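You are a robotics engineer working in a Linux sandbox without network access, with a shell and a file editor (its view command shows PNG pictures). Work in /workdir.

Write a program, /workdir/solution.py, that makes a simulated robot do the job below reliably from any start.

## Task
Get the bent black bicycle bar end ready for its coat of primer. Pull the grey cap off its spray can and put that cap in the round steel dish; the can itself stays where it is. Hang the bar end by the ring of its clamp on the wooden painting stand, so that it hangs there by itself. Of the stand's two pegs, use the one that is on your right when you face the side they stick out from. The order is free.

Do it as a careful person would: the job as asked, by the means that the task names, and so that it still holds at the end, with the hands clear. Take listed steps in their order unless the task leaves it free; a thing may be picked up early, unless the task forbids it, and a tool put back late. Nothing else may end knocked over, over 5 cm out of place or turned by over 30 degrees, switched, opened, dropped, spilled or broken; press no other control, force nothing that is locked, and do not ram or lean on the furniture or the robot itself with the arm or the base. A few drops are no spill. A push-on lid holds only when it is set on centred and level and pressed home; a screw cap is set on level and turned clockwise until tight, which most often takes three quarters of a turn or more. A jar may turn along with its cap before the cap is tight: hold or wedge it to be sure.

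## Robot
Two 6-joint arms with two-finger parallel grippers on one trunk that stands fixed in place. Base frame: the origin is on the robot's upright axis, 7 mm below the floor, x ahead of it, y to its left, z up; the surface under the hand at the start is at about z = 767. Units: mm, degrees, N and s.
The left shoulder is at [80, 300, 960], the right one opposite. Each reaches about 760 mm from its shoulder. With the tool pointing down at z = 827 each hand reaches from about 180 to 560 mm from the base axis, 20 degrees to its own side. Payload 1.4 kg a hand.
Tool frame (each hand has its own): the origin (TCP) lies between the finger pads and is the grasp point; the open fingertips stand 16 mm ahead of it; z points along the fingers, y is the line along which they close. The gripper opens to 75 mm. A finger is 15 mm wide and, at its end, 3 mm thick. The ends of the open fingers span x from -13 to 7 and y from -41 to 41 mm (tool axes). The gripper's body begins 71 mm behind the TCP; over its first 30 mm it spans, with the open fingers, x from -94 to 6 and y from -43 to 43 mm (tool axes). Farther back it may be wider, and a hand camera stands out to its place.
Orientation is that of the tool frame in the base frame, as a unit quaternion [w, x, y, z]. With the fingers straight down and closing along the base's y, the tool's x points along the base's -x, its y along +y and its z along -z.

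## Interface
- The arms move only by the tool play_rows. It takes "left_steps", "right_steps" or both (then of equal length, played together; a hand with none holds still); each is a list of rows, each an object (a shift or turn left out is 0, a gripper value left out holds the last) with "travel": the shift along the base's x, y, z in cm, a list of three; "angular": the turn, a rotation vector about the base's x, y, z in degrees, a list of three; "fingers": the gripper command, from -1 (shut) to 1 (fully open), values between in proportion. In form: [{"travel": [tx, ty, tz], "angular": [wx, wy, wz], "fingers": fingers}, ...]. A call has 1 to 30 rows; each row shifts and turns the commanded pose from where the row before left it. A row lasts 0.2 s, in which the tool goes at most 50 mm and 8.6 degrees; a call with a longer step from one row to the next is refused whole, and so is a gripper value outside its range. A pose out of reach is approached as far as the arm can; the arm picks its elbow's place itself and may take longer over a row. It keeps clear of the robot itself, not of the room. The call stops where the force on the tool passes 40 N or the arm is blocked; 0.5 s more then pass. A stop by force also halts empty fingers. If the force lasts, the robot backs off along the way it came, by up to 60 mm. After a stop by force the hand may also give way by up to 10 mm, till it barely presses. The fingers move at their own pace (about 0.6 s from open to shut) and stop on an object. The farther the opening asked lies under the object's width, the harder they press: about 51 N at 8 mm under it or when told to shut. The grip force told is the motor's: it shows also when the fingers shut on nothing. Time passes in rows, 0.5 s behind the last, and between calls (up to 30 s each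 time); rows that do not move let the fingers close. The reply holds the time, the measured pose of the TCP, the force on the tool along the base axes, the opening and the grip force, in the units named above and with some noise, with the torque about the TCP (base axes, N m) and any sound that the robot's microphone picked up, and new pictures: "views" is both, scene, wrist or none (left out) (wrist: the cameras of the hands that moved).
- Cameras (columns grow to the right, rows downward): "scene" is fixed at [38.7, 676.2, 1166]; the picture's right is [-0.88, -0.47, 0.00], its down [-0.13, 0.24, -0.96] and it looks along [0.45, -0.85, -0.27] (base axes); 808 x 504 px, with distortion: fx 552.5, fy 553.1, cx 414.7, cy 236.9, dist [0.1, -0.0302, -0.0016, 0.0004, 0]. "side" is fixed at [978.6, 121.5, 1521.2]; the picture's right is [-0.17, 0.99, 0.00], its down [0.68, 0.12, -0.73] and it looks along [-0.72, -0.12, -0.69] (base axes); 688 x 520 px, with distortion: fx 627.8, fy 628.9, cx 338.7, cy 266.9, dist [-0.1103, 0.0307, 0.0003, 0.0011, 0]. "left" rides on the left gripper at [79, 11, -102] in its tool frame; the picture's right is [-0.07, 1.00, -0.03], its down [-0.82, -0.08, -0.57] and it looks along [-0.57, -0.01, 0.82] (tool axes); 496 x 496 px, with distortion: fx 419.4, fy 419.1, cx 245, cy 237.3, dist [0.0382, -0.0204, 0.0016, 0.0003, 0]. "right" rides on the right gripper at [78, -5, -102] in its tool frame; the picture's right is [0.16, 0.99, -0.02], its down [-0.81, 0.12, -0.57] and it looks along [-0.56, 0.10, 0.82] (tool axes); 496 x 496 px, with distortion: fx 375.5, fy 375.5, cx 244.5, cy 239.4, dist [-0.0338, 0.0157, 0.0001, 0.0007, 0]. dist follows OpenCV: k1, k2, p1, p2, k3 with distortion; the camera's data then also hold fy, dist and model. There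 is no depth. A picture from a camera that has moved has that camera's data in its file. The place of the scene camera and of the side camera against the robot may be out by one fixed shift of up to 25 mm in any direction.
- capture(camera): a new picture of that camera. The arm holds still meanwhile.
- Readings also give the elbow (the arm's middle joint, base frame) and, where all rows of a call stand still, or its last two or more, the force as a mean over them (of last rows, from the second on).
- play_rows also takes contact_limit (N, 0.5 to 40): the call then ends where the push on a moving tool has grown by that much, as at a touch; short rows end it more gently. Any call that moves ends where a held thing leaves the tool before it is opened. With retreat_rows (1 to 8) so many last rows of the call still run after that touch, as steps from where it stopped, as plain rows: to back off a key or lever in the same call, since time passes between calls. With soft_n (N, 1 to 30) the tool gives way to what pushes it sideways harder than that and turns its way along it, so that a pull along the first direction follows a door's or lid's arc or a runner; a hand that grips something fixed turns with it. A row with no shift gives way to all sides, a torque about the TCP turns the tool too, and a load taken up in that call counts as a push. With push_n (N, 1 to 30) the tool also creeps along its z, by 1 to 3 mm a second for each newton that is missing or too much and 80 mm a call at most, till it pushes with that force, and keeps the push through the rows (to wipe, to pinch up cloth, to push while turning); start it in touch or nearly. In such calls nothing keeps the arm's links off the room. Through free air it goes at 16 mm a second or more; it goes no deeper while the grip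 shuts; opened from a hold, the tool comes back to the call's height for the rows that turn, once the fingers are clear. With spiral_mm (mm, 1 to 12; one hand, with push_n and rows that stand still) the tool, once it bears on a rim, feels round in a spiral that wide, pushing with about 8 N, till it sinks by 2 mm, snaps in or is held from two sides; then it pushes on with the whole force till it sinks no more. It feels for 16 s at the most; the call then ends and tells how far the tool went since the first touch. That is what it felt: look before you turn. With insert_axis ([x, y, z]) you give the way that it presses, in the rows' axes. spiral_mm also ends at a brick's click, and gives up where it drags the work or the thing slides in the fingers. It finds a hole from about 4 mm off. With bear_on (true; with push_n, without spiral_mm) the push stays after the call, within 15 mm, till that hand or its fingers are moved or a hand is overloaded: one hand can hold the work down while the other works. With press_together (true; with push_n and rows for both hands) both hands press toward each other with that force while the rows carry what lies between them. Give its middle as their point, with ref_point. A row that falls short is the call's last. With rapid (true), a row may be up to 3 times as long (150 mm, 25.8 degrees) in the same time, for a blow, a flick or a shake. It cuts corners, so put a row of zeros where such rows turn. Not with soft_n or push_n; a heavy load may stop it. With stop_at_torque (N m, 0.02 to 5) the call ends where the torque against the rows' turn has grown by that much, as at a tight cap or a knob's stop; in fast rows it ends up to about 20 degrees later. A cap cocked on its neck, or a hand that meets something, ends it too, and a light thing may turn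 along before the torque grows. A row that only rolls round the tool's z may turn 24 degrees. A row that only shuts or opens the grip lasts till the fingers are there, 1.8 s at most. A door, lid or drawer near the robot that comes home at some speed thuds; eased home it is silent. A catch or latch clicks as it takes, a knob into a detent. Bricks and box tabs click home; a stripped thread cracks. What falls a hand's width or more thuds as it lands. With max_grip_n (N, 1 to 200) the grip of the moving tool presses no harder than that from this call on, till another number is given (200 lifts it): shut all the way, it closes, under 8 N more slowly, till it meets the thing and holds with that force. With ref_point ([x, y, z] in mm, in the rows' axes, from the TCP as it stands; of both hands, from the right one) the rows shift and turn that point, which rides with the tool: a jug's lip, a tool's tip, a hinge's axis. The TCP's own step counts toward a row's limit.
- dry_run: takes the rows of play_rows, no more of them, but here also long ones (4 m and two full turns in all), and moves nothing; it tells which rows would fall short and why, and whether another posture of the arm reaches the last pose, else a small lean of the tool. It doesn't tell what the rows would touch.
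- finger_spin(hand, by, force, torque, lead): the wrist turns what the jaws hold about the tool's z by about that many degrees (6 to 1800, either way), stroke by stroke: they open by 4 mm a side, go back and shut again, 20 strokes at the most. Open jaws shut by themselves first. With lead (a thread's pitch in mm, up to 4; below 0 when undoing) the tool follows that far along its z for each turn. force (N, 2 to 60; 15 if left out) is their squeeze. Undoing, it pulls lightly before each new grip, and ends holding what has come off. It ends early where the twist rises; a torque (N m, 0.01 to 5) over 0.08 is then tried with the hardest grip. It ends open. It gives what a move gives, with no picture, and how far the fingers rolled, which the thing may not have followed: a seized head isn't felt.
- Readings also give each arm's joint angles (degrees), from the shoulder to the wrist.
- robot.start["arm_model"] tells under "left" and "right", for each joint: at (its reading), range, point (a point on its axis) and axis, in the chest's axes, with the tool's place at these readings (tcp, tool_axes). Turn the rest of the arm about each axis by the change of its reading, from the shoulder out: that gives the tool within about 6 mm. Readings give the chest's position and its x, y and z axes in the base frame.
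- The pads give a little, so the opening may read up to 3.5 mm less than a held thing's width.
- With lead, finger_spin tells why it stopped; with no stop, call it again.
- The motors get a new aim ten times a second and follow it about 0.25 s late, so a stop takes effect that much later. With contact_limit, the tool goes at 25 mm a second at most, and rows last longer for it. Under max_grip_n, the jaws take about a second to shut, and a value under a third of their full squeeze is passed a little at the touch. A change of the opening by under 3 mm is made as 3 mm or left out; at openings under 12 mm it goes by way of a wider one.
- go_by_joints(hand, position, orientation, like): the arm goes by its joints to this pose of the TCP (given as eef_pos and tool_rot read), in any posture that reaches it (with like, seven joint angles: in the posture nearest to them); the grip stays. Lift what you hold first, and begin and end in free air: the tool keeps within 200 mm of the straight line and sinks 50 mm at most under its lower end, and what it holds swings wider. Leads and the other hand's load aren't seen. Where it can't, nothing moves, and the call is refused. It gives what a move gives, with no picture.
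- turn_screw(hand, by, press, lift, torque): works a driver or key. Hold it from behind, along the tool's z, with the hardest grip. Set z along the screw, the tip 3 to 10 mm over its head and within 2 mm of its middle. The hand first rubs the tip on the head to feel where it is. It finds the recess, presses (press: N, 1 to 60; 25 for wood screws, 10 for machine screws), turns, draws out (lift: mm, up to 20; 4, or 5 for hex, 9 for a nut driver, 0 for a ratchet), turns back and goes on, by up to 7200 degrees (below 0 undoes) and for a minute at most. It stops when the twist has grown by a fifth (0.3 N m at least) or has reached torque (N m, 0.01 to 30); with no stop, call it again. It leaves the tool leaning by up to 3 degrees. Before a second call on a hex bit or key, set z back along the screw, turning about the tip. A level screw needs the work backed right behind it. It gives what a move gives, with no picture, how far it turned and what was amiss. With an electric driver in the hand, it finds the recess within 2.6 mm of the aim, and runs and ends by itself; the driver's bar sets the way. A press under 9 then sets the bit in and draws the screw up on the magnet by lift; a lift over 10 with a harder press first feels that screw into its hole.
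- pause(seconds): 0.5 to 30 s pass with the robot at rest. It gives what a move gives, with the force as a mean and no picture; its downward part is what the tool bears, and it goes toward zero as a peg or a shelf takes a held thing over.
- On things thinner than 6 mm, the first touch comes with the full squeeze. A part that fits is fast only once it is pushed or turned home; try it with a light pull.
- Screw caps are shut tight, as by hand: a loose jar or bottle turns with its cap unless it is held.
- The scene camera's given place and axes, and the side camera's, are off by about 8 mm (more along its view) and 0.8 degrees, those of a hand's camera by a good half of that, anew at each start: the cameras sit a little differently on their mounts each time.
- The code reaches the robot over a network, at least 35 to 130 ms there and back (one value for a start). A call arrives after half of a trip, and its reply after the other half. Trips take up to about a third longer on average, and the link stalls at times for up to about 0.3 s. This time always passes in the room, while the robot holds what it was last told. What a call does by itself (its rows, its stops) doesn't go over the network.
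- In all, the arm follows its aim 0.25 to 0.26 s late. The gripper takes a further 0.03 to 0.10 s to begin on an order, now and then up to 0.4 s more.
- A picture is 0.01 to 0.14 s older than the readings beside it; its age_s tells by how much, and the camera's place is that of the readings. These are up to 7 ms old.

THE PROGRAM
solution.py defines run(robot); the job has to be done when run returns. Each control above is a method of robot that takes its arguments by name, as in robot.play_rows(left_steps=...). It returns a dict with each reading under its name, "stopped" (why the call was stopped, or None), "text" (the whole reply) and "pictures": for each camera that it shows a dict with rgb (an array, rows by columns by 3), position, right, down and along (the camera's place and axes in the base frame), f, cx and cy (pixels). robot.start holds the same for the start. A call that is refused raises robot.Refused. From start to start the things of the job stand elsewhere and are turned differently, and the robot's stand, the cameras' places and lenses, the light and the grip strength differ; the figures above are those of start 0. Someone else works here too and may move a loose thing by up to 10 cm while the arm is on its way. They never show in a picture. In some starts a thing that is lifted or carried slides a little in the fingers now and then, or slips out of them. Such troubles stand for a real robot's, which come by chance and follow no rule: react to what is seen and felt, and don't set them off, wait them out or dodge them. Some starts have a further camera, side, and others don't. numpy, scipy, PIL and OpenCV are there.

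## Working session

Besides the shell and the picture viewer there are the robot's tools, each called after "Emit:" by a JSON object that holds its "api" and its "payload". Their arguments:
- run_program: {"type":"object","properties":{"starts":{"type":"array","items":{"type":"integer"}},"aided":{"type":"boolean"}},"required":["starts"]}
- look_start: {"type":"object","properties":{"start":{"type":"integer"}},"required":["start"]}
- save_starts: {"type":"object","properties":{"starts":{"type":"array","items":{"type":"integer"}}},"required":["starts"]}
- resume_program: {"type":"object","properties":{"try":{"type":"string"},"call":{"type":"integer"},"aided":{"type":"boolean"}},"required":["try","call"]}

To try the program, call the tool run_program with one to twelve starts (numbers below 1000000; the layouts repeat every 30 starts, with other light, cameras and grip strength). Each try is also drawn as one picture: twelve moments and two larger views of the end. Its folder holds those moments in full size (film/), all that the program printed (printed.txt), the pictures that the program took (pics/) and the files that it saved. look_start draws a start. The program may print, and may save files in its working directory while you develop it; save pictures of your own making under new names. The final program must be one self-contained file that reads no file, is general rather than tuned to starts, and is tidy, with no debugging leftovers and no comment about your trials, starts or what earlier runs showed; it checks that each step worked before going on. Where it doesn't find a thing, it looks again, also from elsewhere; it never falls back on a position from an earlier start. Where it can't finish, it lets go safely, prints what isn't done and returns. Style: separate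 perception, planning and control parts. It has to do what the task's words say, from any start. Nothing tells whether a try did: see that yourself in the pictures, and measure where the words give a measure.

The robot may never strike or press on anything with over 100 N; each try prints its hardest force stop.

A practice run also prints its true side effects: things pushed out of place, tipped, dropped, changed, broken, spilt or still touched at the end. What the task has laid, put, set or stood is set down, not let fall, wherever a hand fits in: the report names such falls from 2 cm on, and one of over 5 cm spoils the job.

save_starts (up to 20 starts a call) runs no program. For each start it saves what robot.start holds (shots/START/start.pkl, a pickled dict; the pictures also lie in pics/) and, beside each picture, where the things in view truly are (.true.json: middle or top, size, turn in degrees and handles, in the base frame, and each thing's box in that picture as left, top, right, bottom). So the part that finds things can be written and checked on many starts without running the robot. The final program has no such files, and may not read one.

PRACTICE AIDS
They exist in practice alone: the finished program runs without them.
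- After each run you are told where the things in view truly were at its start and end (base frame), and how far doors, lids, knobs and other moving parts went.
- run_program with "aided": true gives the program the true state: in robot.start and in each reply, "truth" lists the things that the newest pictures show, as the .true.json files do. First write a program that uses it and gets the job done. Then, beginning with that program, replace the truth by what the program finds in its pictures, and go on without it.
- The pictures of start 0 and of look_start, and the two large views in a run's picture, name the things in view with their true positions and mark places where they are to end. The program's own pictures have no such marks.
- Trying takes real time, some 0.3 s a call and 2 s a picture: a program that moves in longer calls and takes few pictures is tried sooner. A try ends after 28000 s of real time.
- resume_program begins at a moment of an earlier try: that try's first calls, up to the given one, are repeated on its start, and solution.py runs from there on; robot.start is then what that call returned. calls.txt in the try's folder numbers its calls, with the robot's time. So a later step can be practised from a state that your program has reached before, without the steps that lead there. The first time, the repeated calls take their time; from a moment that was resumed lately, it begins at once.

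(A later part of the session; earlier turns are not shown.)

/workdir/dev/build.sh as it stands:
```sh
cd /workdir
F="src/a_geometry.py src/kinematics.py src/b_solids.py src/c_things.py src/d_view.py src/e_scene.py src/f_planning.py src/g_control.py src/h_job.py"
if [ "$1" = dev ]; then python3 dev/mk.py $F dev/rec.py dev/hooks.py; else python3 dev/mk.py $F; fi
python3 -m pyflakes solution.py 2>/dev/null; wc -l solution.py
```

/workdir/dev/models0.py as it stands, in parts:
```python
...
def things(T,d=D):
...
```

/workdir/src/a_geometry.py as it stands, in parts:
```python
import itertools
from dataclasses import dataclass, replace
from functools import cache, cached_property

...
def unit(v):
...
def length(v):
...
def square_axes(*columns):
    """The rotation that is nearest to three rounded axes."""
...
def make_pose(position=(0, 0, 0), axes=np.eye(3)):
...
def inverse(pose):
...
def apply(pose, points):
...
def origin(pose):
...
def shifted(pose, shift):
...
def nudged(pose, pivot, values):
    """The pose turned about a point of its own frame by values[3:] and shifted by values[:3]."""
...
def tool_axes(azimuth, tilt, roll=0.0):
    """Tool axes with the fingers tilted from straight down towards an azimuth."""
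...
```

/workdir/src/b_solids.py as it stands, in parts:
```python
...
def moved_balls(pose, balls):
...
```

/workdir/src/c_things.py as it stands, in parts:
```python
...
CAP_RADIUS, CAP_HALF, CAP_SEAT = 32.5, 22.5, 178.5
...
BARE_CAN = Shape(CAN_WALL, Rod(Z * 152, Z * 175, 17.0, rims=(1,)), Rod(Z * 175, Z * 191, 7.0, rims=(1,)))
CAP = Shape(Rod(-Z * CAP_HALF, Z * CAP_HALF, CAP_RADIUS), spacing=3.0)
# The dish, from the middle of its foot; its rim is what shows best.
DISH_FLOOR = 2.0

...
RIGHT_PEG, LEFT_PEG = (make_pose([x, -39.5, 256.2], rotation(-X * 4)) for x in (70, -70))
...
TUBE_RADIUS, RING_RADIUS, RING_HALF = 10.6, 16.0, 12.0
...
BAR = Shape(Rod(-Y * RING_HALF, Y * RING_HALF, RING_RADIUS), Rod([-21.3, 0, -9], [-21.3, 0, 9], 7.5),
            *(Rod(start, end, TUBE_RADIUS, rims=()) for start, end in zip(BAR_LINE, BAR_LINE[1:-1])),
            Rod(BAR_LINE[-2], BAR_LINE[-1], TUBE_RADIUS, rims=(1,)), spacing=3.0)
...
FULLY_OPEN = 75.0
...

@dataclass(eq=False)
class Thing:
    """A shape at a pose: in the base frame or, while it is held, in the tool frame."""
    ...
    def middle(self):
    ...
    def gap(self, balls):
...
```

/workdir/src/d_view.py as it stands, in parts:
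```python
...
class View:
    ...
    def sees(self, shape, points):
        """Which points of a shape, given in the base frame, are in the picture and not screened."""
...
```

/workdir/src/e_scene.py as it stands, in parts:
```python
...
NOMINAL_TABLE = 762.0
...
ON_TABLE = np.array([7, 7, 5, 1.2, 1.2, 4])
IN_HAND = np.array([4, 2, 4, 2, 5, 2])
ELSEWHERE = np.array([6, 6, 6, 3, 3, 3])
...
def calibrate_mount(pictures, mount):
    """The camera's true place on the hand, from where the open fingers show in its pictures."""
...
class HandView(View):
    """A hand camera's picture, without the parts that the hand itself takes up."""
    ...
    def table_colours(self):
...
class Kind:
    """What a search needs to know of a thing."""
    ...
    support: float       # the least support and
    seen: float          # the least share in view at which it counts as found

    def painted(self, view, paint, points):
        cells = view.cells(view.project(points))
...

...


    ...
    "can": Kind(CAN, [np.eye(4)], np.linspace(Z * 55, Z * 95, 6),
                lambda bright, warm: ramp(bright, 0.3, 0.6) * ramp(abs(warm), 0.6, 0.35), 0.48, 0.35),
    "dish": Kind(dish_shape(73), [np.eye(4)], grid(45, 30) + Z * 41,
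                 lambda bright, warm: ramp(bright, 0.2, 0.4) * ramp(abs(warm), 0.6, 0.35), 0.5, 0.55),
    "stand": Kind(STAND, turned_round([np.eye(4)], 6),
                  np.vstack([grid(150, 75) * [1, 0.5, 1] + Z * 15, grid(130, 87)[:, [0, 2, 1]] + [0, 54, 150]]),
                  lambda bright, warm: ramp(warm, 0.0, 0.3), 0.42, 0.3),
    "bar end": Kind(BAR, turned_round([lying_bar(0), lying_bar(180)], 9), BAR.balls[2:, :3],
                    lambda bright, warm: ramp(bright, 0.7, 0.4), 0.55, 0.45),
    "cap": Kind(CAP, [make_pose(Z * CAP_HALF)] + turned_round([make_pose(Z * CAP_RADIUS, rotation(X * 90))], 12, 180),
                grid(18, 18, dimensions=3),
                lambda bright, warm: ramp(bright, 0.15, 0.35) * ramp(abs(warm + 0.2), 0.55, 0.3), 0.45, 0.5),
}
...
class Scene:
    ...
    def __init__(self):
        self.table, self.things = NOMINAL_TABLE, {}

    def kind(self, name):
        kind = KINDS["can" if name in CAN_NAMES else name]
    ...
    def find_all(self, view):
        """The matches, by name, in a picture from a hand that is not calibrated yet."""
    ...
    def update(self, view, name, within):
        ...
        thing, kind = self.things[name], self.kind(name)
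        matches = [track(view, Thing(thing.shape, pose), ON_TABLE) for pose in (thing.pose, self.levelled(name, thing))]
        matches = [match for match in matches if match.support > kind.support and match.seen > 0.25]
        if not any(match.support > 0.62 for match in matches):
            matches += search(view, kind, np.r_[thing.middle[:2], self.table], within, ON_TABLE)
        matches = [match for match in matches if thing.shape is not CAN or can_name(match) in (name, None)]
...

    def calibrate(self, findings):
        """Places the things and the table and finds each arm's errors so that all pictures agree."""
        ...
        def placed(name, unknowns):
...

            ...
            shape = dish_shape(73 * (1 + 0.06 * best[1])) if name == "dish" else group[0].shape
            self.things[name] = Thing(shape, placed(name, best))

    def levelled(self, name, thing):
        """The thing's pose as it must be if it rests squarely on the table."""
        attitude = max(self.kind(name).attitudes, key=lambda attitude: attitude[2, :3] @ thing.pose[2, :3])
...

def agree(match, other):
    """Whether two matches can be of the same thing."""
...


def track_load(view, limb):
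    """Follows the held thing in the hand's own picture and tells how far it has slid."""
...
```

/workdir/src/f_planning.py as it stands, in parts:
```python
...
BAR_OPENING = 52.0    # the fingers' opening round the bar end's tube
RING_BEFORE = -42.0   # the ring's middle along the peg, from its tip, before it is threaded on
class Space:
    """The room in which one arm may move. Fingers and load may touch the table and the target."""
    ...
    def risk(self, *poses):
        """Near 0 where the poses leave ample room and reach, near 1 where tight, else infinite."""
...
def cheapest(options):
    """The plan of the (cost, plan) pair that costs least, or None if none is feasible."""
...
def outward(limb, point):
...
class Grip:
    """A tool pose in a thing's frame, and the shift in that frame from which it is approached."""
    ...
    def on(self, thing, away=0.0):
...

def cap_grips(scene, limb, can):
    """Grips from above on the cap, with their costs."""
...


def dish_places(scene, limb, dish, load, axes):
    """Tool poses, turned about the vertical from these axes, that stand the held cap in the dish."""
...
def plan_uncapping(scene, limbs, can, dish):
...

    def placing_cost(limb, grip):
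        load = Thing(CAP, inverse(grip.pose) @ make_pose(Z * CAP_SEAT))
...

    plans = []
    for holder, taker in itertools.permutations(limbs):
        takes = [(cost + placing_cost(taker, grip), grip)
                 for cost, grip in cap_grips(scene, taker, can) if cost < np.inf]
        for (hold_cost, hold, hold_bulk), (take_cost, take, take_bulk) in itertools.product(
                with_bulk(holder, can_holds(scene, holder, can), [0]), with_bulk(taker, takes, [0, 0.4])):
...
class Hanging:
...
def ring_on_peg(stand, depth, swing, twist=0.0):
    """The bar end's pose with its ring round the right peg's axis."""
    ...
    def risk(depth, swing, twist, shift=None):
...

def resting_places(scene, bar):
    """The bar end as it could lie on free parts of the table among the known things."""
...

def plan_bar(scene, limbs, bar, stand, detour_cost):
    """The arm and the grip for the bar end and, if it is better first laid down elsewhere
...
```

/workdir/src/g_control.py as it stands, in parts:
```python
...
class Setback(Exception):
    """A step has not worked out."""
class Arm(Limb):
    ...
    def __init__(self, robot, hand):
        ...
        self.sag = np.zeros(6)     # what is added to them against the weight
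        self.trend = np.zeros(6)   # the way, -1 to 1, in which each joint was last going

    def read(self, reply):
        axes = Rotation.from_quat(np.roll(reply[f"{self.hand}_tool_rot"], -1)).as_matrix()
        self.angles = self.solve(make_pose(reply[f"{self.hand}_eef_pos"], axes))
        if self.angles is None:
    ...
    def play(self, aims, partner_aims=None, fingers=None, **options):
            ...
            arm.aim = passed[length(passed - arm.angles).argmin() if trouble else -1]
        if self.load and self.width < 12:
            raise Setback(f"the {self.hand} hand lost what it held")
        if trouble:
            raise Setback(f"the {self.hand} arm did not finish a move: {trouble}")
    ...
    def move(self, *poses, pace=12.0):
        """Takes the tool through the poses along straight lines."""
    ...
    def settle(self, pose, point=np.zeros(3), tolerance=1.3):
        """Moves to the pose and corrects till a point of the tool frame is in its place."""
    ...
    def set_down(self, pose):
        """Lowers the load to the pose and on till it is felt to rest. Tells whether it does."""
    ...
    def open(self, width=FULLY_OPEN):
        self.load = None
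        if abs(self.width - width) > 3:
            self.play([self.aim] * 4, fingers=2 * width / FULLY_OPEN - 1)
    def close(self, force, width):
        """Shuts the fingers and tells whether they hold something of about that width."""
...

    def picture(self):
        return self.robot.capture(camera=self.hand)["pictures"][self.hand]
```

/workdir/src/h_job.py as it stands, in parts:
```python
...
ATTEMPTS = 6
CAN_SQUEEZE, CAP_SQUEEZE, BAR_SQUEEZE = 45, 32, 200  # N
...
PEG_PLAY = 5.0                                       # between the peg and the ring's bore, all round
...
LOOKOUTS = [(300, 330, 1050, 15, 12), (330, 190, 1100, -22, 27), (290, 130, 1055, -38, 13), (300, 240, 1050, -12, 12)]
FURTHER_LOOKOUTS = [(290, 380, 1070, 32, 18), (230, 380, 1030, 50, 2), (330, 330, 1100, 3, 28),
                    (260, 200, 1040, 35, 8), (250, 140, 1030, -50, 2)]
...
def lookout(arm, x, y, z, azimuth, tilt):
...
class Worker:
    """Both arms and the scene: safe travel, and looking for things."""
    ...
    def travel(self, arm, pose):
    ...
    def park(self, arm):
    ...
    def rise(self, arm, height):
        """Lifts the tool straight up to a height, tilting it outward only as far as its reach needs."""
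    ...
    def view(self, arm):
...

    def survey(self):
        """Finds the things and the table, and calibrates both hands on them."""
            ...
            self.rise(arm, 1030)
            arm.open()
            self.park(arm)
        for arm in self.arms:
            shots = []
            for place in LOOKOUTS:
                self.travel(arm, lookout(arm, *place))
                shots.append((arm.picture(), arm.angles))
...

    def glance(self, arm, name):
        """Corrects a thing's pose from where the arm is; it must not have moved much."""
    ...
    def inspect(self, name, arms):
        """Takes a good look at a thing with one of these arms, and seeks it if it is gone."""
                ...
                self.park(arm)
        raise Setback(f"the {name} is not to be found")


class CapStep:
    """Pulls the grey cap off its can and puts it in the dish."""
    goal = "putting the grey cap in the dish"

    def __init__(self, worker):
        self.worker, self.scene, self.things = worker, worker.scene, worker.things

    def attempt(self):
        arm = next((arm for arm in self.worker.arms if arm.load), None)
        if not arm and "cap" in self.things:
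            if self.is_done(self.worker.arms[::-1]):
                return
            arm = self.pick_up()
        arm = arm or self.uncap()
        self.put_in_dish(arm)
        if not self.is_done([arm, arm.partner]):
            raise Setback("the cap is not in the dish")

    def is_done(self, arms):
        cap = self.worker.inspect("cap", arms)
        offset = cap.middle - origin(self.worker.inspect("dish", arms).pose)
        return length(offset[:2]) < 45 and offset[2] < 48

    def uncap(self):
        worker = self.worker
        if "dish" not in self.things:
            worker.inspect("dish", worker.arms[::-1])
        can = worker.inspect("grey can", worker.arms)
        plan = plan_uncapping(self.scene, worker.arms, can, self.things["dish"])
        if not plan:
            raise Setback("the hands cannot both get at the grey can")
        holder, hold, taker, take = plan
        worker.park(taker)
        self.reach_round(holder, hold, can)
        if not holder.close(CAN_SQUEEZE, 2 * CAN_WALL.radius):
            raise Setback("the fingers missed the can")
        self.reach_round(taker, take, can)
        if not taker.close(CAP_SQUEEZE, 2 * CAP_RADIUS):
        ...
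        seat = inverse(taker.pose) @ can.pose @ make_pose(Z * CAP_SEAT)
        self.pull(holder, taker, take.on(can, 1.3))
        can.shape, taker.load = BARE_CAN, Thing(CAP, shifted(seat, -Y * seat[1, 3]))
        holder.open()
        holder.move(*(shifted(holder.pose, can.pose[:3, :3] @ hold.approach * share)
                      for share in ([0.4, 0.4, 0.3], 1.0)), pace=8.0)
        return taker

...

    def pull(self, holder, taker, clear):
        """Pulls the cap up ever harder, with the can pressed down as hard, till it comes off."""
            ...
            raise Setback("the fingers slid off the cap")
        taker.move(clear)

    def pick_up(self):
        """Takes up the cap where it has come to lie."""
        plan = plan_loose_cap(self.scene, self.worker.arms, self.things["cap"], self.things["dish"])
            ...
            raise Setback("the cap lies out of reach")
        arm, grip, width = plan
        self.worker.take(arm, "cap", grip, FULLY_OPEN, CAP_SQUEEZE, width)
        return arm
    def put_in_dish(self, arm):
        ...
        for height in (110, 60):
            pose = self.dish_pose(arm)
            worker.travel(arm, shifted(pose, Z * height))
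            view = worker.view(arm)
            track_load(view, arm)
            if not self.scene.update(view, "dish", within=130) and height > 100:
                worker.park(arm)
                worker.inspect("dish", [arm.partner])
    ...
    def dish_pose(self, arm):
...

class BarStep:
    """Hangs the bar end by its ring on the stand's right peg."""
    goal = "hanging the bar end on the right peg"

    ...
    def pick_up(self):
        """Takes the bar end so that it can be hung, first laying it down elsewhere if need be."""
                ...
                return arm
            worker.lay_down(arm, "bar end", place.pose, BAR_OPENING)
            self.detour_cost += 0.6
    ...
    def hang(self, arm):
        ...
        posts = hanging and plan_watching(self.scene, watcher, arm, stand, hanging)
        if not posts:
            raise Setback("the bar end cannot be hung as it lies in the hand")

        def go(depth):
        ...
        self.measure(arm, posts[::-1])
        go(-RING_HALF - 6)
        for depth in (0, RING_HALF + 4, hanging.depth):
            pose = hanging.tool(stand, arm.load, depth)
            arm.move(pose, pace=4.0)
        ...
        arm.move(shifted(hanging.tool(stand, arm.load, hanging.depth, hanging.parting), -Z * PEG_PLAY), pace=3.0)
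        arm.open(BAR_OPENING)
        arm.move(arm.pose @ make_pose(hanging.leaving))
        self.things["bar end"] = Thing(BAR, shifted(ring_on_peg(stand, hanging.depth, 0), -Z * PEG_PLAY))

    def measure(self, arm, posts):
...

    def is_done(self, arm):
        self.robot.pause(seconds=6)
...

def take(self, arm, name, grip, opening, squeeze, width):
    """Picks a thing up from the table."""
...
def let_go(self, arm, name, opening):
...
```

View /workdir/dev/s1.jpg

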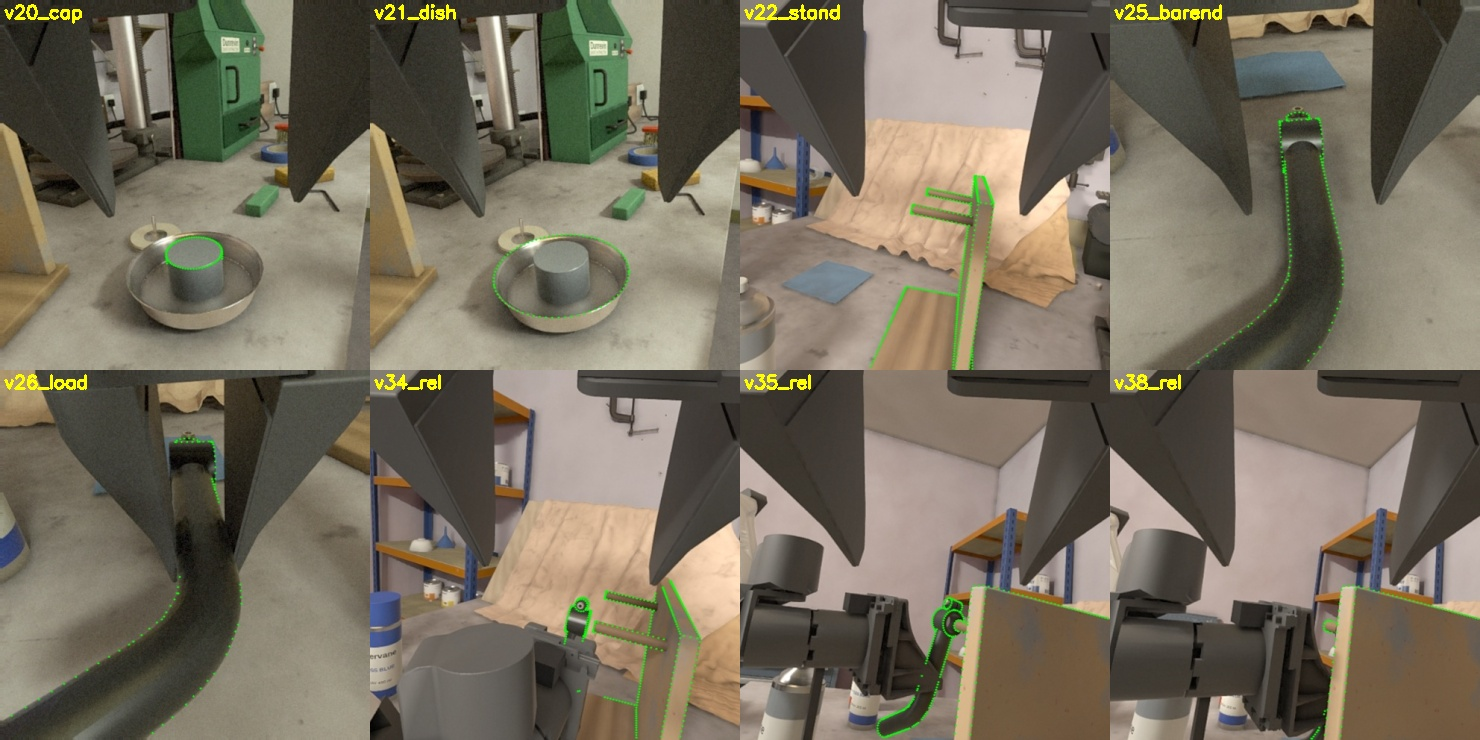

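```bash
cd /workdir && python3 - <<'EOF'
def sub(p,*pairs):
    s=open(p).read()
    for a,b in pairs:
        assert a in s,(p,a); s=s.replace(a,b)
    open(p,'w').write(s)
def between(p,a,b,new):
    s=open(p).read(); i=s.index(a); j=s.index(b,i) if b else len(s); open(p,'w').write(s[:i]+new+s[j:])
open('dev/ed.py','w').write('''def sub(p,*pairs):
    p='/workdir/'+p; s=open(p).read()
    for a,b in pairs:
        assert a in s,(p,a); s=s.replace(a,b)
    open(p,'w').write(s)
def between(p,a,b,new):
    p='/workdir/'+p; s=open(p).read(); i=s.index(a); j=s.index(b,i) if b else len(s); open(p,'w').write(s[:i]+new+s[j:])
''')
sub('src/c_things.py',('DISH_FLOOR = 2.0','DISH_FLOOR = 13.0'))
sub('src/e_scene.py',
 ('''    seen: float          # the least share in view at which it counts as found
''','''    seen: float          # the least share in view at which it counts as found
    spread: np.ndarray   # how far it may be from where it is expected
'''),
 ('0.48, 0.35),','0.48, 0.35, ON_TABLE),'),('0.5, 0.55),','0.56, 0.55, ON_TABLE),'),('0.42, 0.3),','0.52, 0.3, ON_TABLE),'),('0.55, 0.45),','0.55, 0.45, LOOSE),'),('0.45, 0.5),','0.5, 0.5, LOOSE),'),
 ('IN_HAND = ','LOOSE = np.array([7, 7, 7, 4, 4, 4])\nIN_HAND = '),
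 ('Thing(thing.shape, pose), ON_TABLE)','Thing(thing.shape, pose), kind.spread)'),('within, ON_TABLE)','within, kind.spread)'))
between('src/f_planning.py','def cap_grips(','def dish_places(','''def cap_grips(scene, limb, thing, seat, dish):
    """Grips from above, with their costs, on a cap whose middle is at seat in a thing's frame."""
    space, axes = Space(scene, limb, target=thing), thing.pose[:3, :3]
    for turn, tilt in itertools.product(range(-60, 61, 15), (15, 25, 35, 45)):
        _, closing, pointing = (axes.T @ tool_axes(outward(limb, thing.middle) + turn, tilt)).T
        across = unit(np.cross(pointing, Z))
        across *= np.copysign(1, across @ closing)
        grip = Grip(make_pose(seat + 6 * axes[2], square_axes(np.cross(across, pointing), across, pointing)),
                    55 * axes[2])
        cost = space.risk(grip.on(thing, 1), grip.on(thing)) + abs(turn) / 400 + tilt / 300 + abs(across @ axes[2])
        if cost < np.inf:
            load = Thing(CAP, inverse(grip.pose) @ make_pose(seat))
            yield cost + min(cost for cost, _ in dish_places(scene, limb, dish, load, grip.on(thing)[:3, :3])), grip


''')
between('src/f_planning.py','    def placing_cost(','    plans = []','')
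between('src/f_planning.py','        takes = [(cost','        for (hold_cost','        takes = cap_grips(scene, taker, can, Z * CAP_SEAT, dish)\n')
sub('src/f_planning.py',('''@dataclass
class Hanging''','''def plan_loose_cap(scene, limbs, cap, dish):
    """Which arm takes up the cap where it lies, and how."""
    return cheapest((cost, (limb, grip)) for limb in limbs
                    for cost, grip in cap_grips(scene, limb, cap, np.zeros(3), dish))


@dataclass
class Hanging'''))
between('src/f_planning.py','def resting_places(','def plan_bar(','''def resting_places(scene, thing):
    """A lying thing as it could lie on free parts of the table, among the things found there at first."""
    others = [other for other in scene.things.values() if other is not thing]
    corners = scene.area.reshape(-1, 2)
    for x, y in itertools.product(*map(np.arange, corners.min(axis=0) - 35, corners.max(axis=0), (35, 35))):
        for turn in range(-120, 121, 30):
            pose = nudged(thing.pose, thing.shape.middle, np.r_[[x, y] - thing.middle[:2], 0, Z * turn])
            balls = moved_balls(pose, thing.shape.balls)
            if (cv2.pointPolygonTest(scene.area, (float(x), float(y)), True) > -50
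                    and all(cv2.pointPolygonTest(scene.area, tuple(ball[:2]), True) > -110 for ball in balls)
                    and all(other.gap(balls) > 25 for other in others)):
                yield Thing(thing.shape, pose)


def plan_putting_down(scene, limb, name):
    """The nearest good place on the table for what the arm holds."""
    held = Thing(limb.load.shape, limb.pose @ limb.load.pose)
    space = Space(scene, limb, target=held)

    def cost(place):
        tool = place.pose @ inverse(limb.load.pose)
        return space.risk(tool, shifted(tool, Z * 60)) + length(place.middle - held.middle) / 1000

    return cheapest((cost(place), place) for place in resting_places(scene, Thing(held.shape, scene.levelled(name, held))))


''')
sub('src/e_scene.py',("        self.table, self.things = NOMINAL_TABLE, {}\n","        self.table, self.things = NOMINAL_TABLE, {}\n        self.area = None  # a polygon round the places at which the things were found\n"),
 ('''            self.things[name] = Thing(shape, placed(name, best))
''','''            self.things[name] = Thing(shape, placed(name, best))
        self.area = cv2.convexHull(np.float32([apply(thing.pose, origin(solid.pose))[:2]
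                                               for thing in self.things.values() for solid in thing.shape.solids]))
'''))
sub('src/g_control.py',
 ('''each joint was last going
''','''each joint was last going
        self.opening = FULLY_OPEN  # what the fingers were last opened to
        self.way_out = []          # the poses by which the hand gets clear of what it is working on
        self.lost = None           # what has slipped from the fingers, where it was last
'''),
 ('''        if self.load and self.width < 12:
            raise Setback(f"the {self.hand} hand lost what it held")
''','''        for arm in (self, self.partner):
            if arm.load and arm.width < 12:
                arm.lost, arm.load = Thing(arm.load.shape, arm.pose @ arm.load.pose), None
                raise Setback(f"the {arm.hand} hand lost what it held")
'''),
 ('''        self.load = None
        if abs''','''        self.load, self.opening = None, width
        if abs'''),
 ('''    def picture(self):''','''    def withdraw(self):
        """Gets clear of what the hand is working on, and lets go of it unless it is carried."""
        way_out, self.way_out = self.way_out, []
        if not self.load:
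            self.open(self.opening)
        if way_out:
            self.move(*way_out, pace=8.0)

    def picture(self):'''))
p='src/h_job.py'
between(p,'def take(self, arm',None,'''def carry_out(worker, step):
    """Attempts a step till it has worked, getting clear after each setback. Tells whether it has."""
    for _ in range(ATTEMPTS):
        try:
            step.attempt()
            return True
        except Setback as setback:
            print(f"Setback in {step.goal}: {setback}.")
            worker.get_clear(step.name)
    worker.empty_hands(step.name)
    return False


def run(robot):
    worker = Worker(robot)
    steps = [CapStep(worker), BarStep(worker)]
    surveyed = carry_out(worker, SurveyStep(worker))
    undone = [step.goal for step in steps if not (surveyed and carry_out(worker, step))]
    for arm in worker.arms:
        with suppress(Setback):
            worker.park(arm)
    print("Not done: " + "; ".join(undone) + "." if undone else "The job is done.")
''')
sub('src/a_geometry.py',('import itertools\n','import itertools\nfrom contextlib import suppress\n'))
between(p,'    def survey(self):','    def glance(','')
sub(p,('''        raise Setback(f"the {name} is not to be found")

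''','''        raise Setback(f"the {name} is not to be found")

    def loaded_arm(self):
        return next((arm for arm in self.arms if arm.load), None)

    def take(self, arm, name, grip, opening, squeeze, width):
        """Picks a thing up from the table."""
        thing = self.things[name]
        self.park(arm.partner)
        self.travel(arm, grip.on(thing, 1))
        arm.settle(grip.on(thing, 1), tolerance=3.0)
        self.glance(arm, name)
        arm.open(opening)
        arm.way_out = [grip.on(thing, 1)]
        arm.settle(grip.on(thing, 0.4))
        self.glance(arm, name)
        arm.settle(grip.on(thing, 0.15))
        sag = arm.sag
        arm.move(grip.on(thing), pace=3.0)
        arm.sag = sag
        if not arm.close(squeeze, width):
            raise Setback(f"the fingers missed the {name}")
        in_hand = inverse(arm.pose) @ self.things.pop(name).pose
        arm.load = Thing(thing.shape, shifted(in_hand, -Y * (in_hand @ grip.pose)[1, 3]))
        arm.withdraw()
        track_load(self.view(arm), arm)

    def lay_down(self, arm, name, place):
        """Takes the load to a place, sets it down there and lets go."""
        self.travel(arm, shifted(place, Z * 60) @ inverse(arm.load.pose))
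        track_load(self.view(arm), arm)
        arm.way_out = [shifted(place, Z * 65) @ inverse(arm.load.pose)]
        if not arm.set_down(place @ inverse(arm.load.pose)):
            raise Setback(f"the {name} met nothing to rest on")
        self.things[name] = Thing(arm.load.shape, arm.pose @ arm.load.pose)
        arm.load, arm.way_out = None, [shifted(arm.pose, Z * 65)]
        arm.withdraw()

    def get_clear(self, name):
        """Withdraws both hands, the upper one first, and notes where the named thing has fallen."""
        for arm in sorted(self.arms, key=lambda arm: -arm.pose[2, 3]):
            with suppress(Setback):
                arm.withdraw()
            if arm.lost:
                self.things[name], arm.lost = arm.lost, None

    def empty_hands(self, name):
        """Lays the named thing on the table if it is still held."""
        arm = self.loaded_arm()
        place = arm and plan_putting_down(self.scene, arm, name)
        if place:
            with suppress(Setback):
                self.park(arm.partner)
                self.lay_down(arm, name, place.pose)
            self.get_clear(name)


class Step:
    """A part of the job. Its attempt returns once it is seen to have worked, or raises a Setback."""
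    goal, name = "", ""  # what it is to achieve, and the thing that it carries

    def __init__(self, worker):
        self.worker, self.scene, self.things = worker, worker.scene, worker.things


class SurveyStep(Step):
    """Finds the things and the table, and calibrates both arms on them."""
    goal = "finding the things"

    def attempt(self):
        worker, findings = self.worker, []
        for arm in worker.arms:
            worker.rise(arm, 1030)
            arm.open()
            worker.park(arm)
        for arm in worker.arms:
            findings += map(self.scene.find_all, self.first_views(arm))
        for arm in worker.arms:
            for place in FURTHER_LOOKOUTS:
                if not shows_all(findings):
                    worker.travel(arm, lookout(arm, *place))
                    findings.append(self.scene.find_all(worker.view(arm)))
            worker.park(arm)
        if not any(findings):
            raise Setback("nothing of the job is to be seen")
        self.scene.calibrate(findings)

    def first_views(self, arm):
        """Looks from the lookouts, and learns from those pictures how the camera sits and sees."""
        shots = []
        for place in LOOKOUTS:
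            self.worker.travel(arm, lookout(arm, *place))
            shots.append((arm.picture(), arm.angles))
        self.worker.park(arm)
        arm.mount = calibrate_mount([picture for picture, _ in shots], arm.mount)
        views = [HandView(picture, arm, angles, FULLY_OPEN) for picture, angles in shots]
        arm.table_colour = np.median(np.vstack([view.table_colours() for view in views]), axis=0)
        return views

'''),
('''class CapStep:''','class CapStep(Step):'),('class BarStep:','class BarStep(Step):'),
('''    goal = "putting the grey cap in the dish"

    def __init__(self, worker):
        self.worker, self.scene, self.things = worker, worker.scene, worker.things
''','''    goal, name = "putting the grey cap in the dish", "cap"
'''),
('''        arm = next((arm for arm in self.worker.arms if arm.load), None)
''','''        arm = self.worker.loaded_arm()
'''),
('''        self.pull(holder, taker, take.on(can, 1.3))
        can.shape, taker.load = BARE_CAN, Thing(CAP, shifted(seat, -Y * seat[1, 3]))
        holder.open()
        holder.move(*(shifted(holder.pose, can.pose[:3, :3] @ hold.approach * share)
                      for share in ([0.4, 0.4, 0.3], 1.0)), pace=8.0)
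''','''        self.pull(holder, taker)
        can.shape, taker.load = BARE_CAN, Thing(CAP, shifted(seat, -Y * seat[1, 3]))
        taker.withdraw()
        holder.withdraw()
'''),
('''        arm.open()
        for away in (1, 0.65):
            arm.settle(grip.on(can, away))
            self.worker.glance(arm, "grey can")
''','''        arm.open()
        for away in (1, 0.65):
            arm.settle(grip.on(can, away), tolerance=2.5)
            self.worker.glance(arm, "grey can")
            arm.way_out = [grip.on(can, 1)]
'''),
('def pull(self, holder, taker, clear):','def pull(self, holder, taker):'),('        taker.move(clear)\n',''),
('''        arm, grip, width = plan
        self.worker.take(arm, "cap", grip, FULLY_OPEN, CAP_SQUEEZE, width)''','''        arm, grip = plan
        self.worker.take(arm, "cap", grip, FULLY_OPEN, CAP_SQUEEZE, 2 * CAP_RADIUS)'''),
('''        pose = self.dish_pose(arm)
        arm.move(shifted(pose, Z * 60))
        if not arm.set_down(pose):
            raise Setback("the cap met no floor in the dish")
        worker.let_go(arm, "cap", FULLY_OPEN)
''','''        worker.lay_down(arm, "cap", self.dish_pose(arm) @ arm.load.pose)
'''),('offset[2] < 48','offset[2] < 58'),
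('worker.lay_down(arm, "bar end", place.pose, BAR_OPENING)','worker.lay_down(arm, "bar end", place.pose)'),
('''        if not posts:
''','''        if not posts:
            worker.empty_hands(self.name)
'''),
('''        go(-RING_HALF - 6)
''','''        go(-RING_HALF - 6)
        arm.way_out = [hanging.tool(stand, arm.load, RING_BEFORE)]
'''),
('''        arm.open(BAR_OPENING)
        arm.move(arm.pose @ make_pose(hanging.leaving))
        self.things["bar end"] = Thing(BAR, shifted(ring_on_peg(stand, hanging.depth, 0), -Z * PEG_PLAY))
''','''        self.things["bar end"] = Thing(BAR, arm.pose @ arm.load.pose)
        arm.load, arm.way_out = None, [arm.pose @ make_pose(hanging.leaving)]
        arm.withdraw()
'''))
between(p,'    goal = "hanging the bar end','    def pick_up(self):\n        """Takes the bar','''    goal, name = "hanging the bar end on the right peg", "bar end"
    detour_cost = 0.35

    def attempt(self):
        worker = self.worker
        arm = worker.loaded_arm()
        if arm:
            worker.park(arm.partner)
            worker.park(arm)
            worker.inspect("stand", [arm.partner])
        elif self.is_done(worker.arms[::-1]):
            return
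        arm = arm or self.pick_up()
        self.hang(arm)
        if not self.is_done([arm.partner, arm]):
            raise Setback("the bar end does not hang on the peg")

    def ring_offset(self):
        """Where the ring was last known to be, in the peg's frame."""
        return apply(inverse(self.things["stand"].pose @ RIGHT_PEG), origin(self.things["bar end"].pose))

    def is_done(self, arms):
        """Whether the bar end, if it has left the hand at the peg, is seen to hang there by itself."""
        if not {"stand", "bar end"} <= self.things.keys() or length(self.ring_offset() - Y * 40) > 55:
            return False
        self.things["bar end"].pose = shifted(ring_on_peg(self.things["stand"], self.ring_offset()[1], 0), -Z * PEG_PLAY)
        for arm in arms:
            self.worker.park(arm)
        self.worker.robot.pause(seconds=5)
        self.worker.inspect("bar end", arms)
        across, depth, height = self.ring_offset()
        return np.hypot(across, height) < 20 and depth > 0

''')
between(p,'    def is_done(self, arm):','def carry_out','\n')
EOF
sed -i 's/55 \* axes\[2\])/62 * axes[2])/' src/f_planning.py; sh dev/build.sh dev
```

```text
1931 solution.py
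```

Emit:
{"api": "run_program", "payload": {"starts": [4,10,19], "aided": true}}

```text
start 4: the program ran to its end; ended at 47 s after 22 calls; force stops 0; side effects: none; picture: runs/014_start4/film.png
truly, at the start (base frame, mm): grey primer spray can middle [478.0, -42.0, 843.0], turned 70.0 degrees; grey primer can cap middle [478.0, -42.0, 934.0], turned 70.0 degrees; steel parts dish middle [394.0, -269.0, 775.0], turned 5.0 degrees; right bar end middle [498.0, 260.0, 770.0], turned 173.0 degrees; right dowel top [638.0, -47.0, 1016.0], turned -165.0 degrees; bar of polishing compound middle [389.0, -435.0, 768.0], turned -94.0 degrees; polishing mop middle [541.0, -255.0, 778.0], turned -33.0 degrees; gloss blue spray can middle [583.0, 381.0, 843.0], turned -108.0 degrees; gloss blue can cap middle [583.0, 381.0, 934.0], turned -108.0 degrees; hex key middle [305.0, -428.0, 758.0], turned -80.0 degrees; pinch bolt middle [584.0, 220.0, 776.0], turned 173.0 degrees; gloss red spray can middle [585.0, 503.0, 843.0], turned -38.0 degrees; gloss red can cap middle [585.0, 503.0, 934.0], turned -38.0 degrees; sanding block middle [367.0, -620.0, 770.0], turned -129.0 degrees; blue rag middle [765.0, 259.0, 756.0], its own corners [[687.0, 330.0, 756.0], [693.0, 181.0, 756.0], [842.0, 188.0, 756.0], [836.0, 336.0, 756.0]], 100% lying open; painting stand middle [706.0, -28.0, 900.0], turned -165.0 degrees
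truly, at the end (base frame, mm): grey primer spray can middle [478.0, -42.0, 843.0], turned 70.0 degrees; grey primer can cap middle [478.0, -42.0, 934.0], turned 70.0 degrees; steel parts dish middle [394.0, -269.0, 775.0], turned 5.0 degrees; right bar end middle [498.0, 260.0, 770.0], turned 173.0 degrees; right dowel top [638.0, -47.0, 1016.0], turned -165.0 degrees; hex key middle [305.0, -428.0, 758.0], turned -80.0 degrees; bar of polishing compound middle [389.0, -435.0, 768.0], turned -94.0 degrees; gloss blue can cap middle [583.0, 381.0, 934.0], turned -108.0 degrees; gloss red can cap middle [585.0, 503.0, 934.0], turned -38.0 degrees; gloss blue spray can middle [583.0, 381.0, 843.0], turned -108.0 degrees; sanding block middle [367.0, -620.0, 770.0], turned -129.0 degrees; gloss red spray can middle [585.0, 503.0, 843.0], turned -38.0 degrees; polishing mop middle [541.0, -255.0, 778.0], turned -33.0 degrees; pinch bolt middle [584.0, 220.0, 776.0], turned 173.0 degrees
truly, parts that move: table vice screw turns from -634 (shut) to 2336 (open) degrees: 0 at the start, 0 to 0 on the way, 0 at the end
EXC NameError("name 'shows_all' is not defined")

start 10: the program ran to its end; ended at 49 s after 22 calls; force stops 0; side effects: none; picture: runs/014_start10/film.png
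truly, at the start (base frame, mm): grey primer spray can middle [415.0, -66.0, 842.0], turned 157.0 degrees; grey primer can cap middle [415.0, -66.0, 934.0], turned 157.0 degrees; steel parts dish middle [338.0, -256.0, 777.0], turned -78.0 degrees; right bar end middle [484.0, 177.0, 769.0], turned 170.0 degrees; right dowel top [621.0, -135.0, 1015.0], turned -159.0 degrees; polishing mop middle [481.0, -373.0, 778.0], turned -142.0 degrees; gloss blue spray can middle [577.0, 308.0, 842.0], turned -121.0 degrees; gloss blue can cap middle [577.0, 308.0, 934.0], turned -121.0 degrees; gloss red spray can middle [587.0, 423.0, 842.0], turned -56.0 degrees; gloss red can cap middle [587.0, 423.0, 934.0], turned -56.0 degrees; bar of polishing compound middle [350.0, -514.0, 767.0], turned -95.0 degrees; hex key middle [268.0, -471.0, 757.0], turned -130.0 degrees; pinch bolt middle [568.0, 133.0, 775.0], turned 170.0 degrees; painting stand middle [686.0, -110.0, 900.0], turned -159.0 degrees; sanding block middle [297.0, -677.0, 770.0], turned -133.0 degrees; blue rag middle [768.0, 164.0, 756.0], its own corners [[692.0, 238.0, 756.0], [694.0, 89.0, 756.0], [843.0, 91.0, 756.0], [842.0, 239.0, 756.0]], 100% lying open
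truly, at the end (base frame, mm): grey primer spray can middle [415.0, -66.0, 842.0], turned 157.0 degrees; grey primer can cap middle [415.0, -66.0, 934.0], turned 157.0 degrees; steel parts dish middle [338.0, -256.0, 777.0], turned -78.0 degrees; right bar end middle [484.0, 177.0, 769.0], turned 170.0 degrees; right dowel top [621.0, -135.0, 1015.0], turned -159.0 degrees; hex key middle [268.0, -471.0, 757.0], turned -130.0 degrees; gloss blue can cap middle [577.0, 308.0, 934.0], turned -121.0 degrees; gloss red can cap middle [587.0, 423.0, 934.0], turned -56.0 degrees; bar of polishing compound middle [350.0, -514.0, 767.0], turned -95.0 degrees; polishing mop middle [481.0, -373.0, 778.0], turned -142.0 degrees; gloss blue spray can middle [577.0, 308.0, 842.0], turned -121.0 degrees; gloss red spray can middle [587.0, 423.0, 842.0], turned -56.0 degrees; sanding block middle [297.0, -677.0, 770.0], turned -133.0 degrees
truly, parts that move: table vice screw turns from -634 (shut) to 2336 (open) degrees: 0 at the start, 0 to 0 on the way, 0 at the end
EXC NameError("name 'shows_all' is not defined")

start 19: the program ran to its end; ended at 46 s after 22 calls; force stops 0; side effects: none; picture: runs/014_start19/film.png
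truly, at the start (base frame, mm): grey primer spray can middle [452.0, 205.0, 849.0], turned -63.0 degrees; grey primer can cap middle [452.0, 205.0, 940.0], turned -63.0 degrees; steel parts dish middle [368.0, 60.0, 784.0], turned -62.0 degrees; right bar end middle [231.0, 484.0, 776.0], turned -145.0 degrees; right dowel top [537.0, 352.0, 1022.0], turned -118.0 degrees; hex key middle [549.0, -211.0, 764.0], turned -44.0 degrees; bar of polishing compound middle [617.0, -119.0, 774.0], turned -45.0 degrees; painting stand middle [571.0, 414.0, 906.0], turned -118.0 degrees; gloss blue spray can middle [200.0, 623.0, 849.0], turned -32.0 degrees; gloss blue can cap middle [200.0, 623.0, 940.0], turned -32.0 degrees; sanding block middle [752.0, -176.0, 776.0], turned -94.0 degrees; blue rag middle [422.0, 663.0, 762.0], its own corners [[316.0, 661.0, 762.0], [423.0, 557.0, 762.0], [527.0, 664.0, 762.0], [422.0, 768.0, 762.0]], 100% lying open; polishing mop middle [686.0, 137.0, 785.0], turned -48.0 degrees
truly, at the end (base frame, mm): grey primer spray can middle [452.0, 205.0, 849.0], turned -63.0 degrees; grey primer can cap middle [452.0, 205.0, 940.0], turned -63.0 degrees; steel parts dish middle [368.0, 60.0, 784.0], turned -62.0 degrees; right bar end middle [231.0, 484.0, 776.0], turned -145.0 degrees; right dowel top [537.0, 352.0, 1022.0], turned -118.0 degrees; gloss blue can cap middle [200.0, 623.0, 940.0], turned -32.0 degrees; gloss blue spray can middle [200.0, 623.0, 849.0], turned -32.0 degrees; painting stand middle [571.0, 414.0, 906.0], turned -118.0 degrees; gloss red can cap middle [122.0, 727.0, 940.0], turned -20.0 degrees; blue rag middle [422.0, 663.0, 762.0], its own corners [[316.0, 661.0, 762.0], [423.0, 557.0, 762.0], [527.0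, 664.0, 762.0], [422.0, 768.0, 762.0]], 100% lying open; hex key middle [549.0, -211.0, 764.0], turned -44.0 degrees; gloss red spray can middle [122.0, 727.0, 849.0], turned -20.0 degrees
EXC NameError("name 'shows_all' is not defined")
```

```bash
cd /workdir/dev && python3 - <<'EOF'
from ed import *
sub('src/e_scene.py',('def agree(','''def shows_all(findings):
    """Whether the pictures so far show the things of the job, and the tall things near them, well enough."""
    wanted = {"grey can": 0.6, "dish": 0.6, "stand": 0.6, "bar end": 0.6, "blue can": 0.3, "red can": 0.2}
    return all(sum(found[name].merit for found in findings if name in found) > merit
               for name, merit in wanted.items())


def agree('''))
EOF
cat > lint.py <<'EOF'
import ast,builtins,re,sys,dis,types
src=open('/workdir/solution.py').read(); code=compile(src,'s','exec'); tree=ast.parse(src)
stored=set(); loads=set()
def walk(c):
    for i in dis.get_instructions(c):
        if i.opname in('STORE_NAME','STORE_GLOBAL'): stored.add(i.argval)
        if i.opname in('LOAD_GLOBAL','LOAD_NAME'): loads.add(i.argval)
    for k in c.co_consts:
        if isinstance(k,types.CodeType): walk(k)
walk(code)
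bad=loads-stored-set(dir(builtins))-{'__annotations__'}
if bad: print('UNDEFINED',bad)
attrs={n.attr for n in ast.walk(tree) if isinstance(n,ast.Attribute) and isinstance(n.ctx,ast.Load)}
sets={n.attr for n in ast.walk(tree) if isinstance(n,ast.Attribute) and isinstance(n.ctx,ast.Store)}|{n.target.id for n in ast.walk(tree) if isinstance(n,ast.AnnAssign)}
un={n for n in (stored|sets)-loads-attrs if not n.startswith('__')}-{'run'}
if un: print('unused',un)
import numpy,cv2,itertools
from scipy.spatial.transform import Rotation
known=set().union(*map(dir,(numpy,numpy.ndarray,numpy.linalg,numpy.random,cv2,itertools,Rotation,dict,list,str,set)))
odd=attrs-stored-sets-known-{'play_rows','capture','pause','start','Refused','process_time','format_exc','dump'}
if odd: print('ODD ATTRS',odd)
EOF
sed -i 's/python3 -m pyflakes solution.py 2>\/dev\/null/python3 dev\/lint.py/' build.sh; sh build.sh dev; python3 replay.py ../runs/014_start19 find
```

```text
1938 solution.py
 find l v01 grey 0.80/0.86 stan 0.67/0.51 bar  0.74/0.58
   slow find_all 3
 find l v02 grey 0.82/1.00 dish 0.82/0.79 bar  0.55/0.46
 find l v03 grey 0.84/0.62 dish 0.83/1.00
 find l v04 grey 0.83/1.00 stan 0.68/0.30 dish 0.81/1.00
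 find r v05 
 find r v06 dish 0.62/1.00
 find r v07 grey 0.77/0.48 stan 0.57/0.33 dish 0.71/0.97
 find r v08 dish 0.61/0.67
replay: end
```

Emit:
{"api": "run_program", "payload": {"starts": [4,19], "aided": true}}

```text
start 4: the program ran to its end; ended at 268 s after 134 calls; force stops 0; side effects: none; picture: runs/015_start4/film.png
truly, at the start (base frame, mm): grey primer spray can middle [478.0, -42.0, 843.0], turned 70.0 degrees; grey primer can cap middle [478.0, -42.0, 934.0], turned 70.0 degrees; steel parts dish middle [394.0, -269.0, 775.0], turned 5.0 degrees; right bar end middle [498.0, 260.0, 770.0], turned 173.0 degrees; right dowel top [638.0, -47.0, 1016.0], turned -165.0 degrees; bar of polishing compound middle [389.0, -435.0, 768.0], turned -94.0 degrees; polishing mop middle [541.0, -255.0, 778.0], turned -33.0 degrees; gloss blue spray can middle [583.0, 381.0, 843.0], turned -108.0 degrees; gloss blue can cap middle [583.0, 381.0, 934.0], turned -108.0 degrees; hex key middle [305.0, -428.0, 758.0], turned -80.0 degrees; pinch bolt middle [584.0, 220.0, 776.0], turned 173.0 degrees; gloss red spray can middle [585.0, 503.0, 843.0], turned -38.0 degrees; gloss red can cap middle [585.0, 503.0, 934.0], turned -38.0 degrees; sanding block middle [367.0, -620.0, 770.0], turned -129.0 degrees; blue rag middle [765.0, 259.0, 756.0], its own corners [[687.0, 330.0, 756.0], [693.0, 181.0, 756.0], [842.0, 188.0, 756.0], [836.0, 336.0, 756.0]], 100% lying open; painting stand middle [706.0, -28.0, 900.0], turned -165.0 degrees
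truly, at the end (base frame, mm): grey primer spray can middle [479.0, -42.0, 843.0], turned 70.0 degrees; grey primer can cap middle [393.0, -271.0, 791.0], turned 46.0 degrees; steel parts dish middle [394.0, -269.0, 775.0], turned 5.0 degrees; right bar end middle [637.0, -35.0, 935.0], turned 61.0 degrees; right dowel top [638.0, -47.0, 1016.0], turned -165.0 degrees; hex key middle [305.0, -428.0, 758.0], turned -80.0 degrees; bar of polishing compound middle [389.0, -435.0, 768.0], turned -94.0 degrees; gloss blue can cap middle [583.0, 381.0, 934.0], turned -108.0 degrees; gloss red can cap middle [585.0, 503.0, 934.0], turned -38.0 degrees; gloss blue spray can middle [583.0, 381.0, 843.0], turned -108.0 degrees; sanding block middle [367.0, -620.0, 770.0], turned -129.0 degrees; gloss red spray can middle [585.0, 503.0, 843.0], turned -38.0 degrees; grey primer spray nozzle middle [479.0, -42.0, 940.0], slid to -0.0 (shut 0.0, open 3.0); polishing mop middle [541.0, -255.0, 778.0], turned -33.0 degrees
truly, parts that move: table vice screw turns from -634 (shut) to 2336 (open) degrees: 0 at the start, 0 to 0 on the way, 0 at the end; grey primer spray nozzle slides from 0 (shut) to 3 (open) mm: -0 at the start, -0 to -0 on the way, -0 at the end; table vice jaw slides from -7 (shut) to 26 (open) mm: 0 at the start, 0 to 0 on the way, 0 at the end; drill table slides from 0 (shut) to 200 (open) mm: -0 at the start, -0 to -0 on the way, -0 at the end
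The job is done.

start 19: the program ran to its end; ended at 345 s after 157 calls; force stops 0; side effects: none; picture: runs/015_start19/film.png
truly, at the start (base frame, mm): grey primer spray can middle [452.0, 205.0, 849.0], turned -63.0 degrees; grey primer can cap middle [452.0, 205.0, 940.0], turned -63.0 degrees; steel parts dish middle [368.0, 60.0, 784.0], turned -62.0 degrees; right bar end middle [231.0, 484.0, 776.0], turned -145.0 degrees; right dowel top [537.0, 352.0, 1022.0], turned -118.0 degrees; hex key middle [549.0, -211.0, 764.0], turned -44.0 degrees; bar of polishing compound middle [617.0, -119.0, 774.0], turned -45.0 degrees; painting stand middle [571.0, 414.0, 906.0], turned -118.0 degrees; gloss blue spray can middle [200.0, 623.0, 849.0], turned -32.0 degrees; gloss blue can cap middle [200.0, 623.0, 940.0], turned -32.0 degrees; sanding block middle [752.0, -176.0, 776.0], turned -94.0 degrees; blue rag middle [422.0, 663.0, 762.0], its own corners [[316.0, 661.0, 762.0], [423.0, 557.0, 762.0], [527.0, 664.0, 762.0], [422.0, 768.0, 762.0]], 100% lying open; polishing mop middle [686.0, 137.0, 785.0], turned -48.0 degrees
truly, at the end (base frame, mm): grey primer spray can middle [452.0, 206.0, 849.0], turned -64.0 degrees; grey primer can cap middle [371.0, 59.0, 799.0], turned -28.0 degrees; steel parts dish middle [368.0, 60.0, 784.0], turned -62.0 degrees; right bar end middle [508.0, 370.0, 943.0], turned 123.0 degrees; right dowel top [537.0, 352.0, 1022.0], turned -118.0 degrees; pinch bolt middle [531.0, 351.0, 1032.0], turned 123.0 degrees; grey primer spray nozzle middle [452.0, 206.0, 947.0], slid to -0.0 (shut 0.0, open 3.0); gloss blue can cap middle [200.0, 623.0, 940.0], turned -32.0 degrees; gloss blue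 spray can middle [200.0, 623.0, 849.0], turned -32.0 degrees; painting stand middle [571.0, 414.0, 906.0], turned -118.0 degrees; gloss red can cap middle [122.0, 727.0, 940.0], turned -20.0 degrees; hex key middle [549.0, -211.0, 764.0], turned -44.0 degrees; blue rag middle [422.0, 663.0, 762.0], its own corners [[316.0, 661.0, 762.0], [423.0, 557.0, 762.0], [527.0, 664.0, 762.0], [422.0, 768.0, 762.0]], 100% lying open; gloss red spray can middle [122.0, 727.0, 849.0], turned -20.0 degrees
truly, parts that move: grey primer spray nozzle slides from 0 (shut) to 3 (open) mm: -0 at the start, -0 to -0 on the way, -0 at the end; table vice screw turns from -634 (shut) to 2336 (open) degrees: 0 at the start, 0 to 0 on the way, 0 at the end
The job is done.
```

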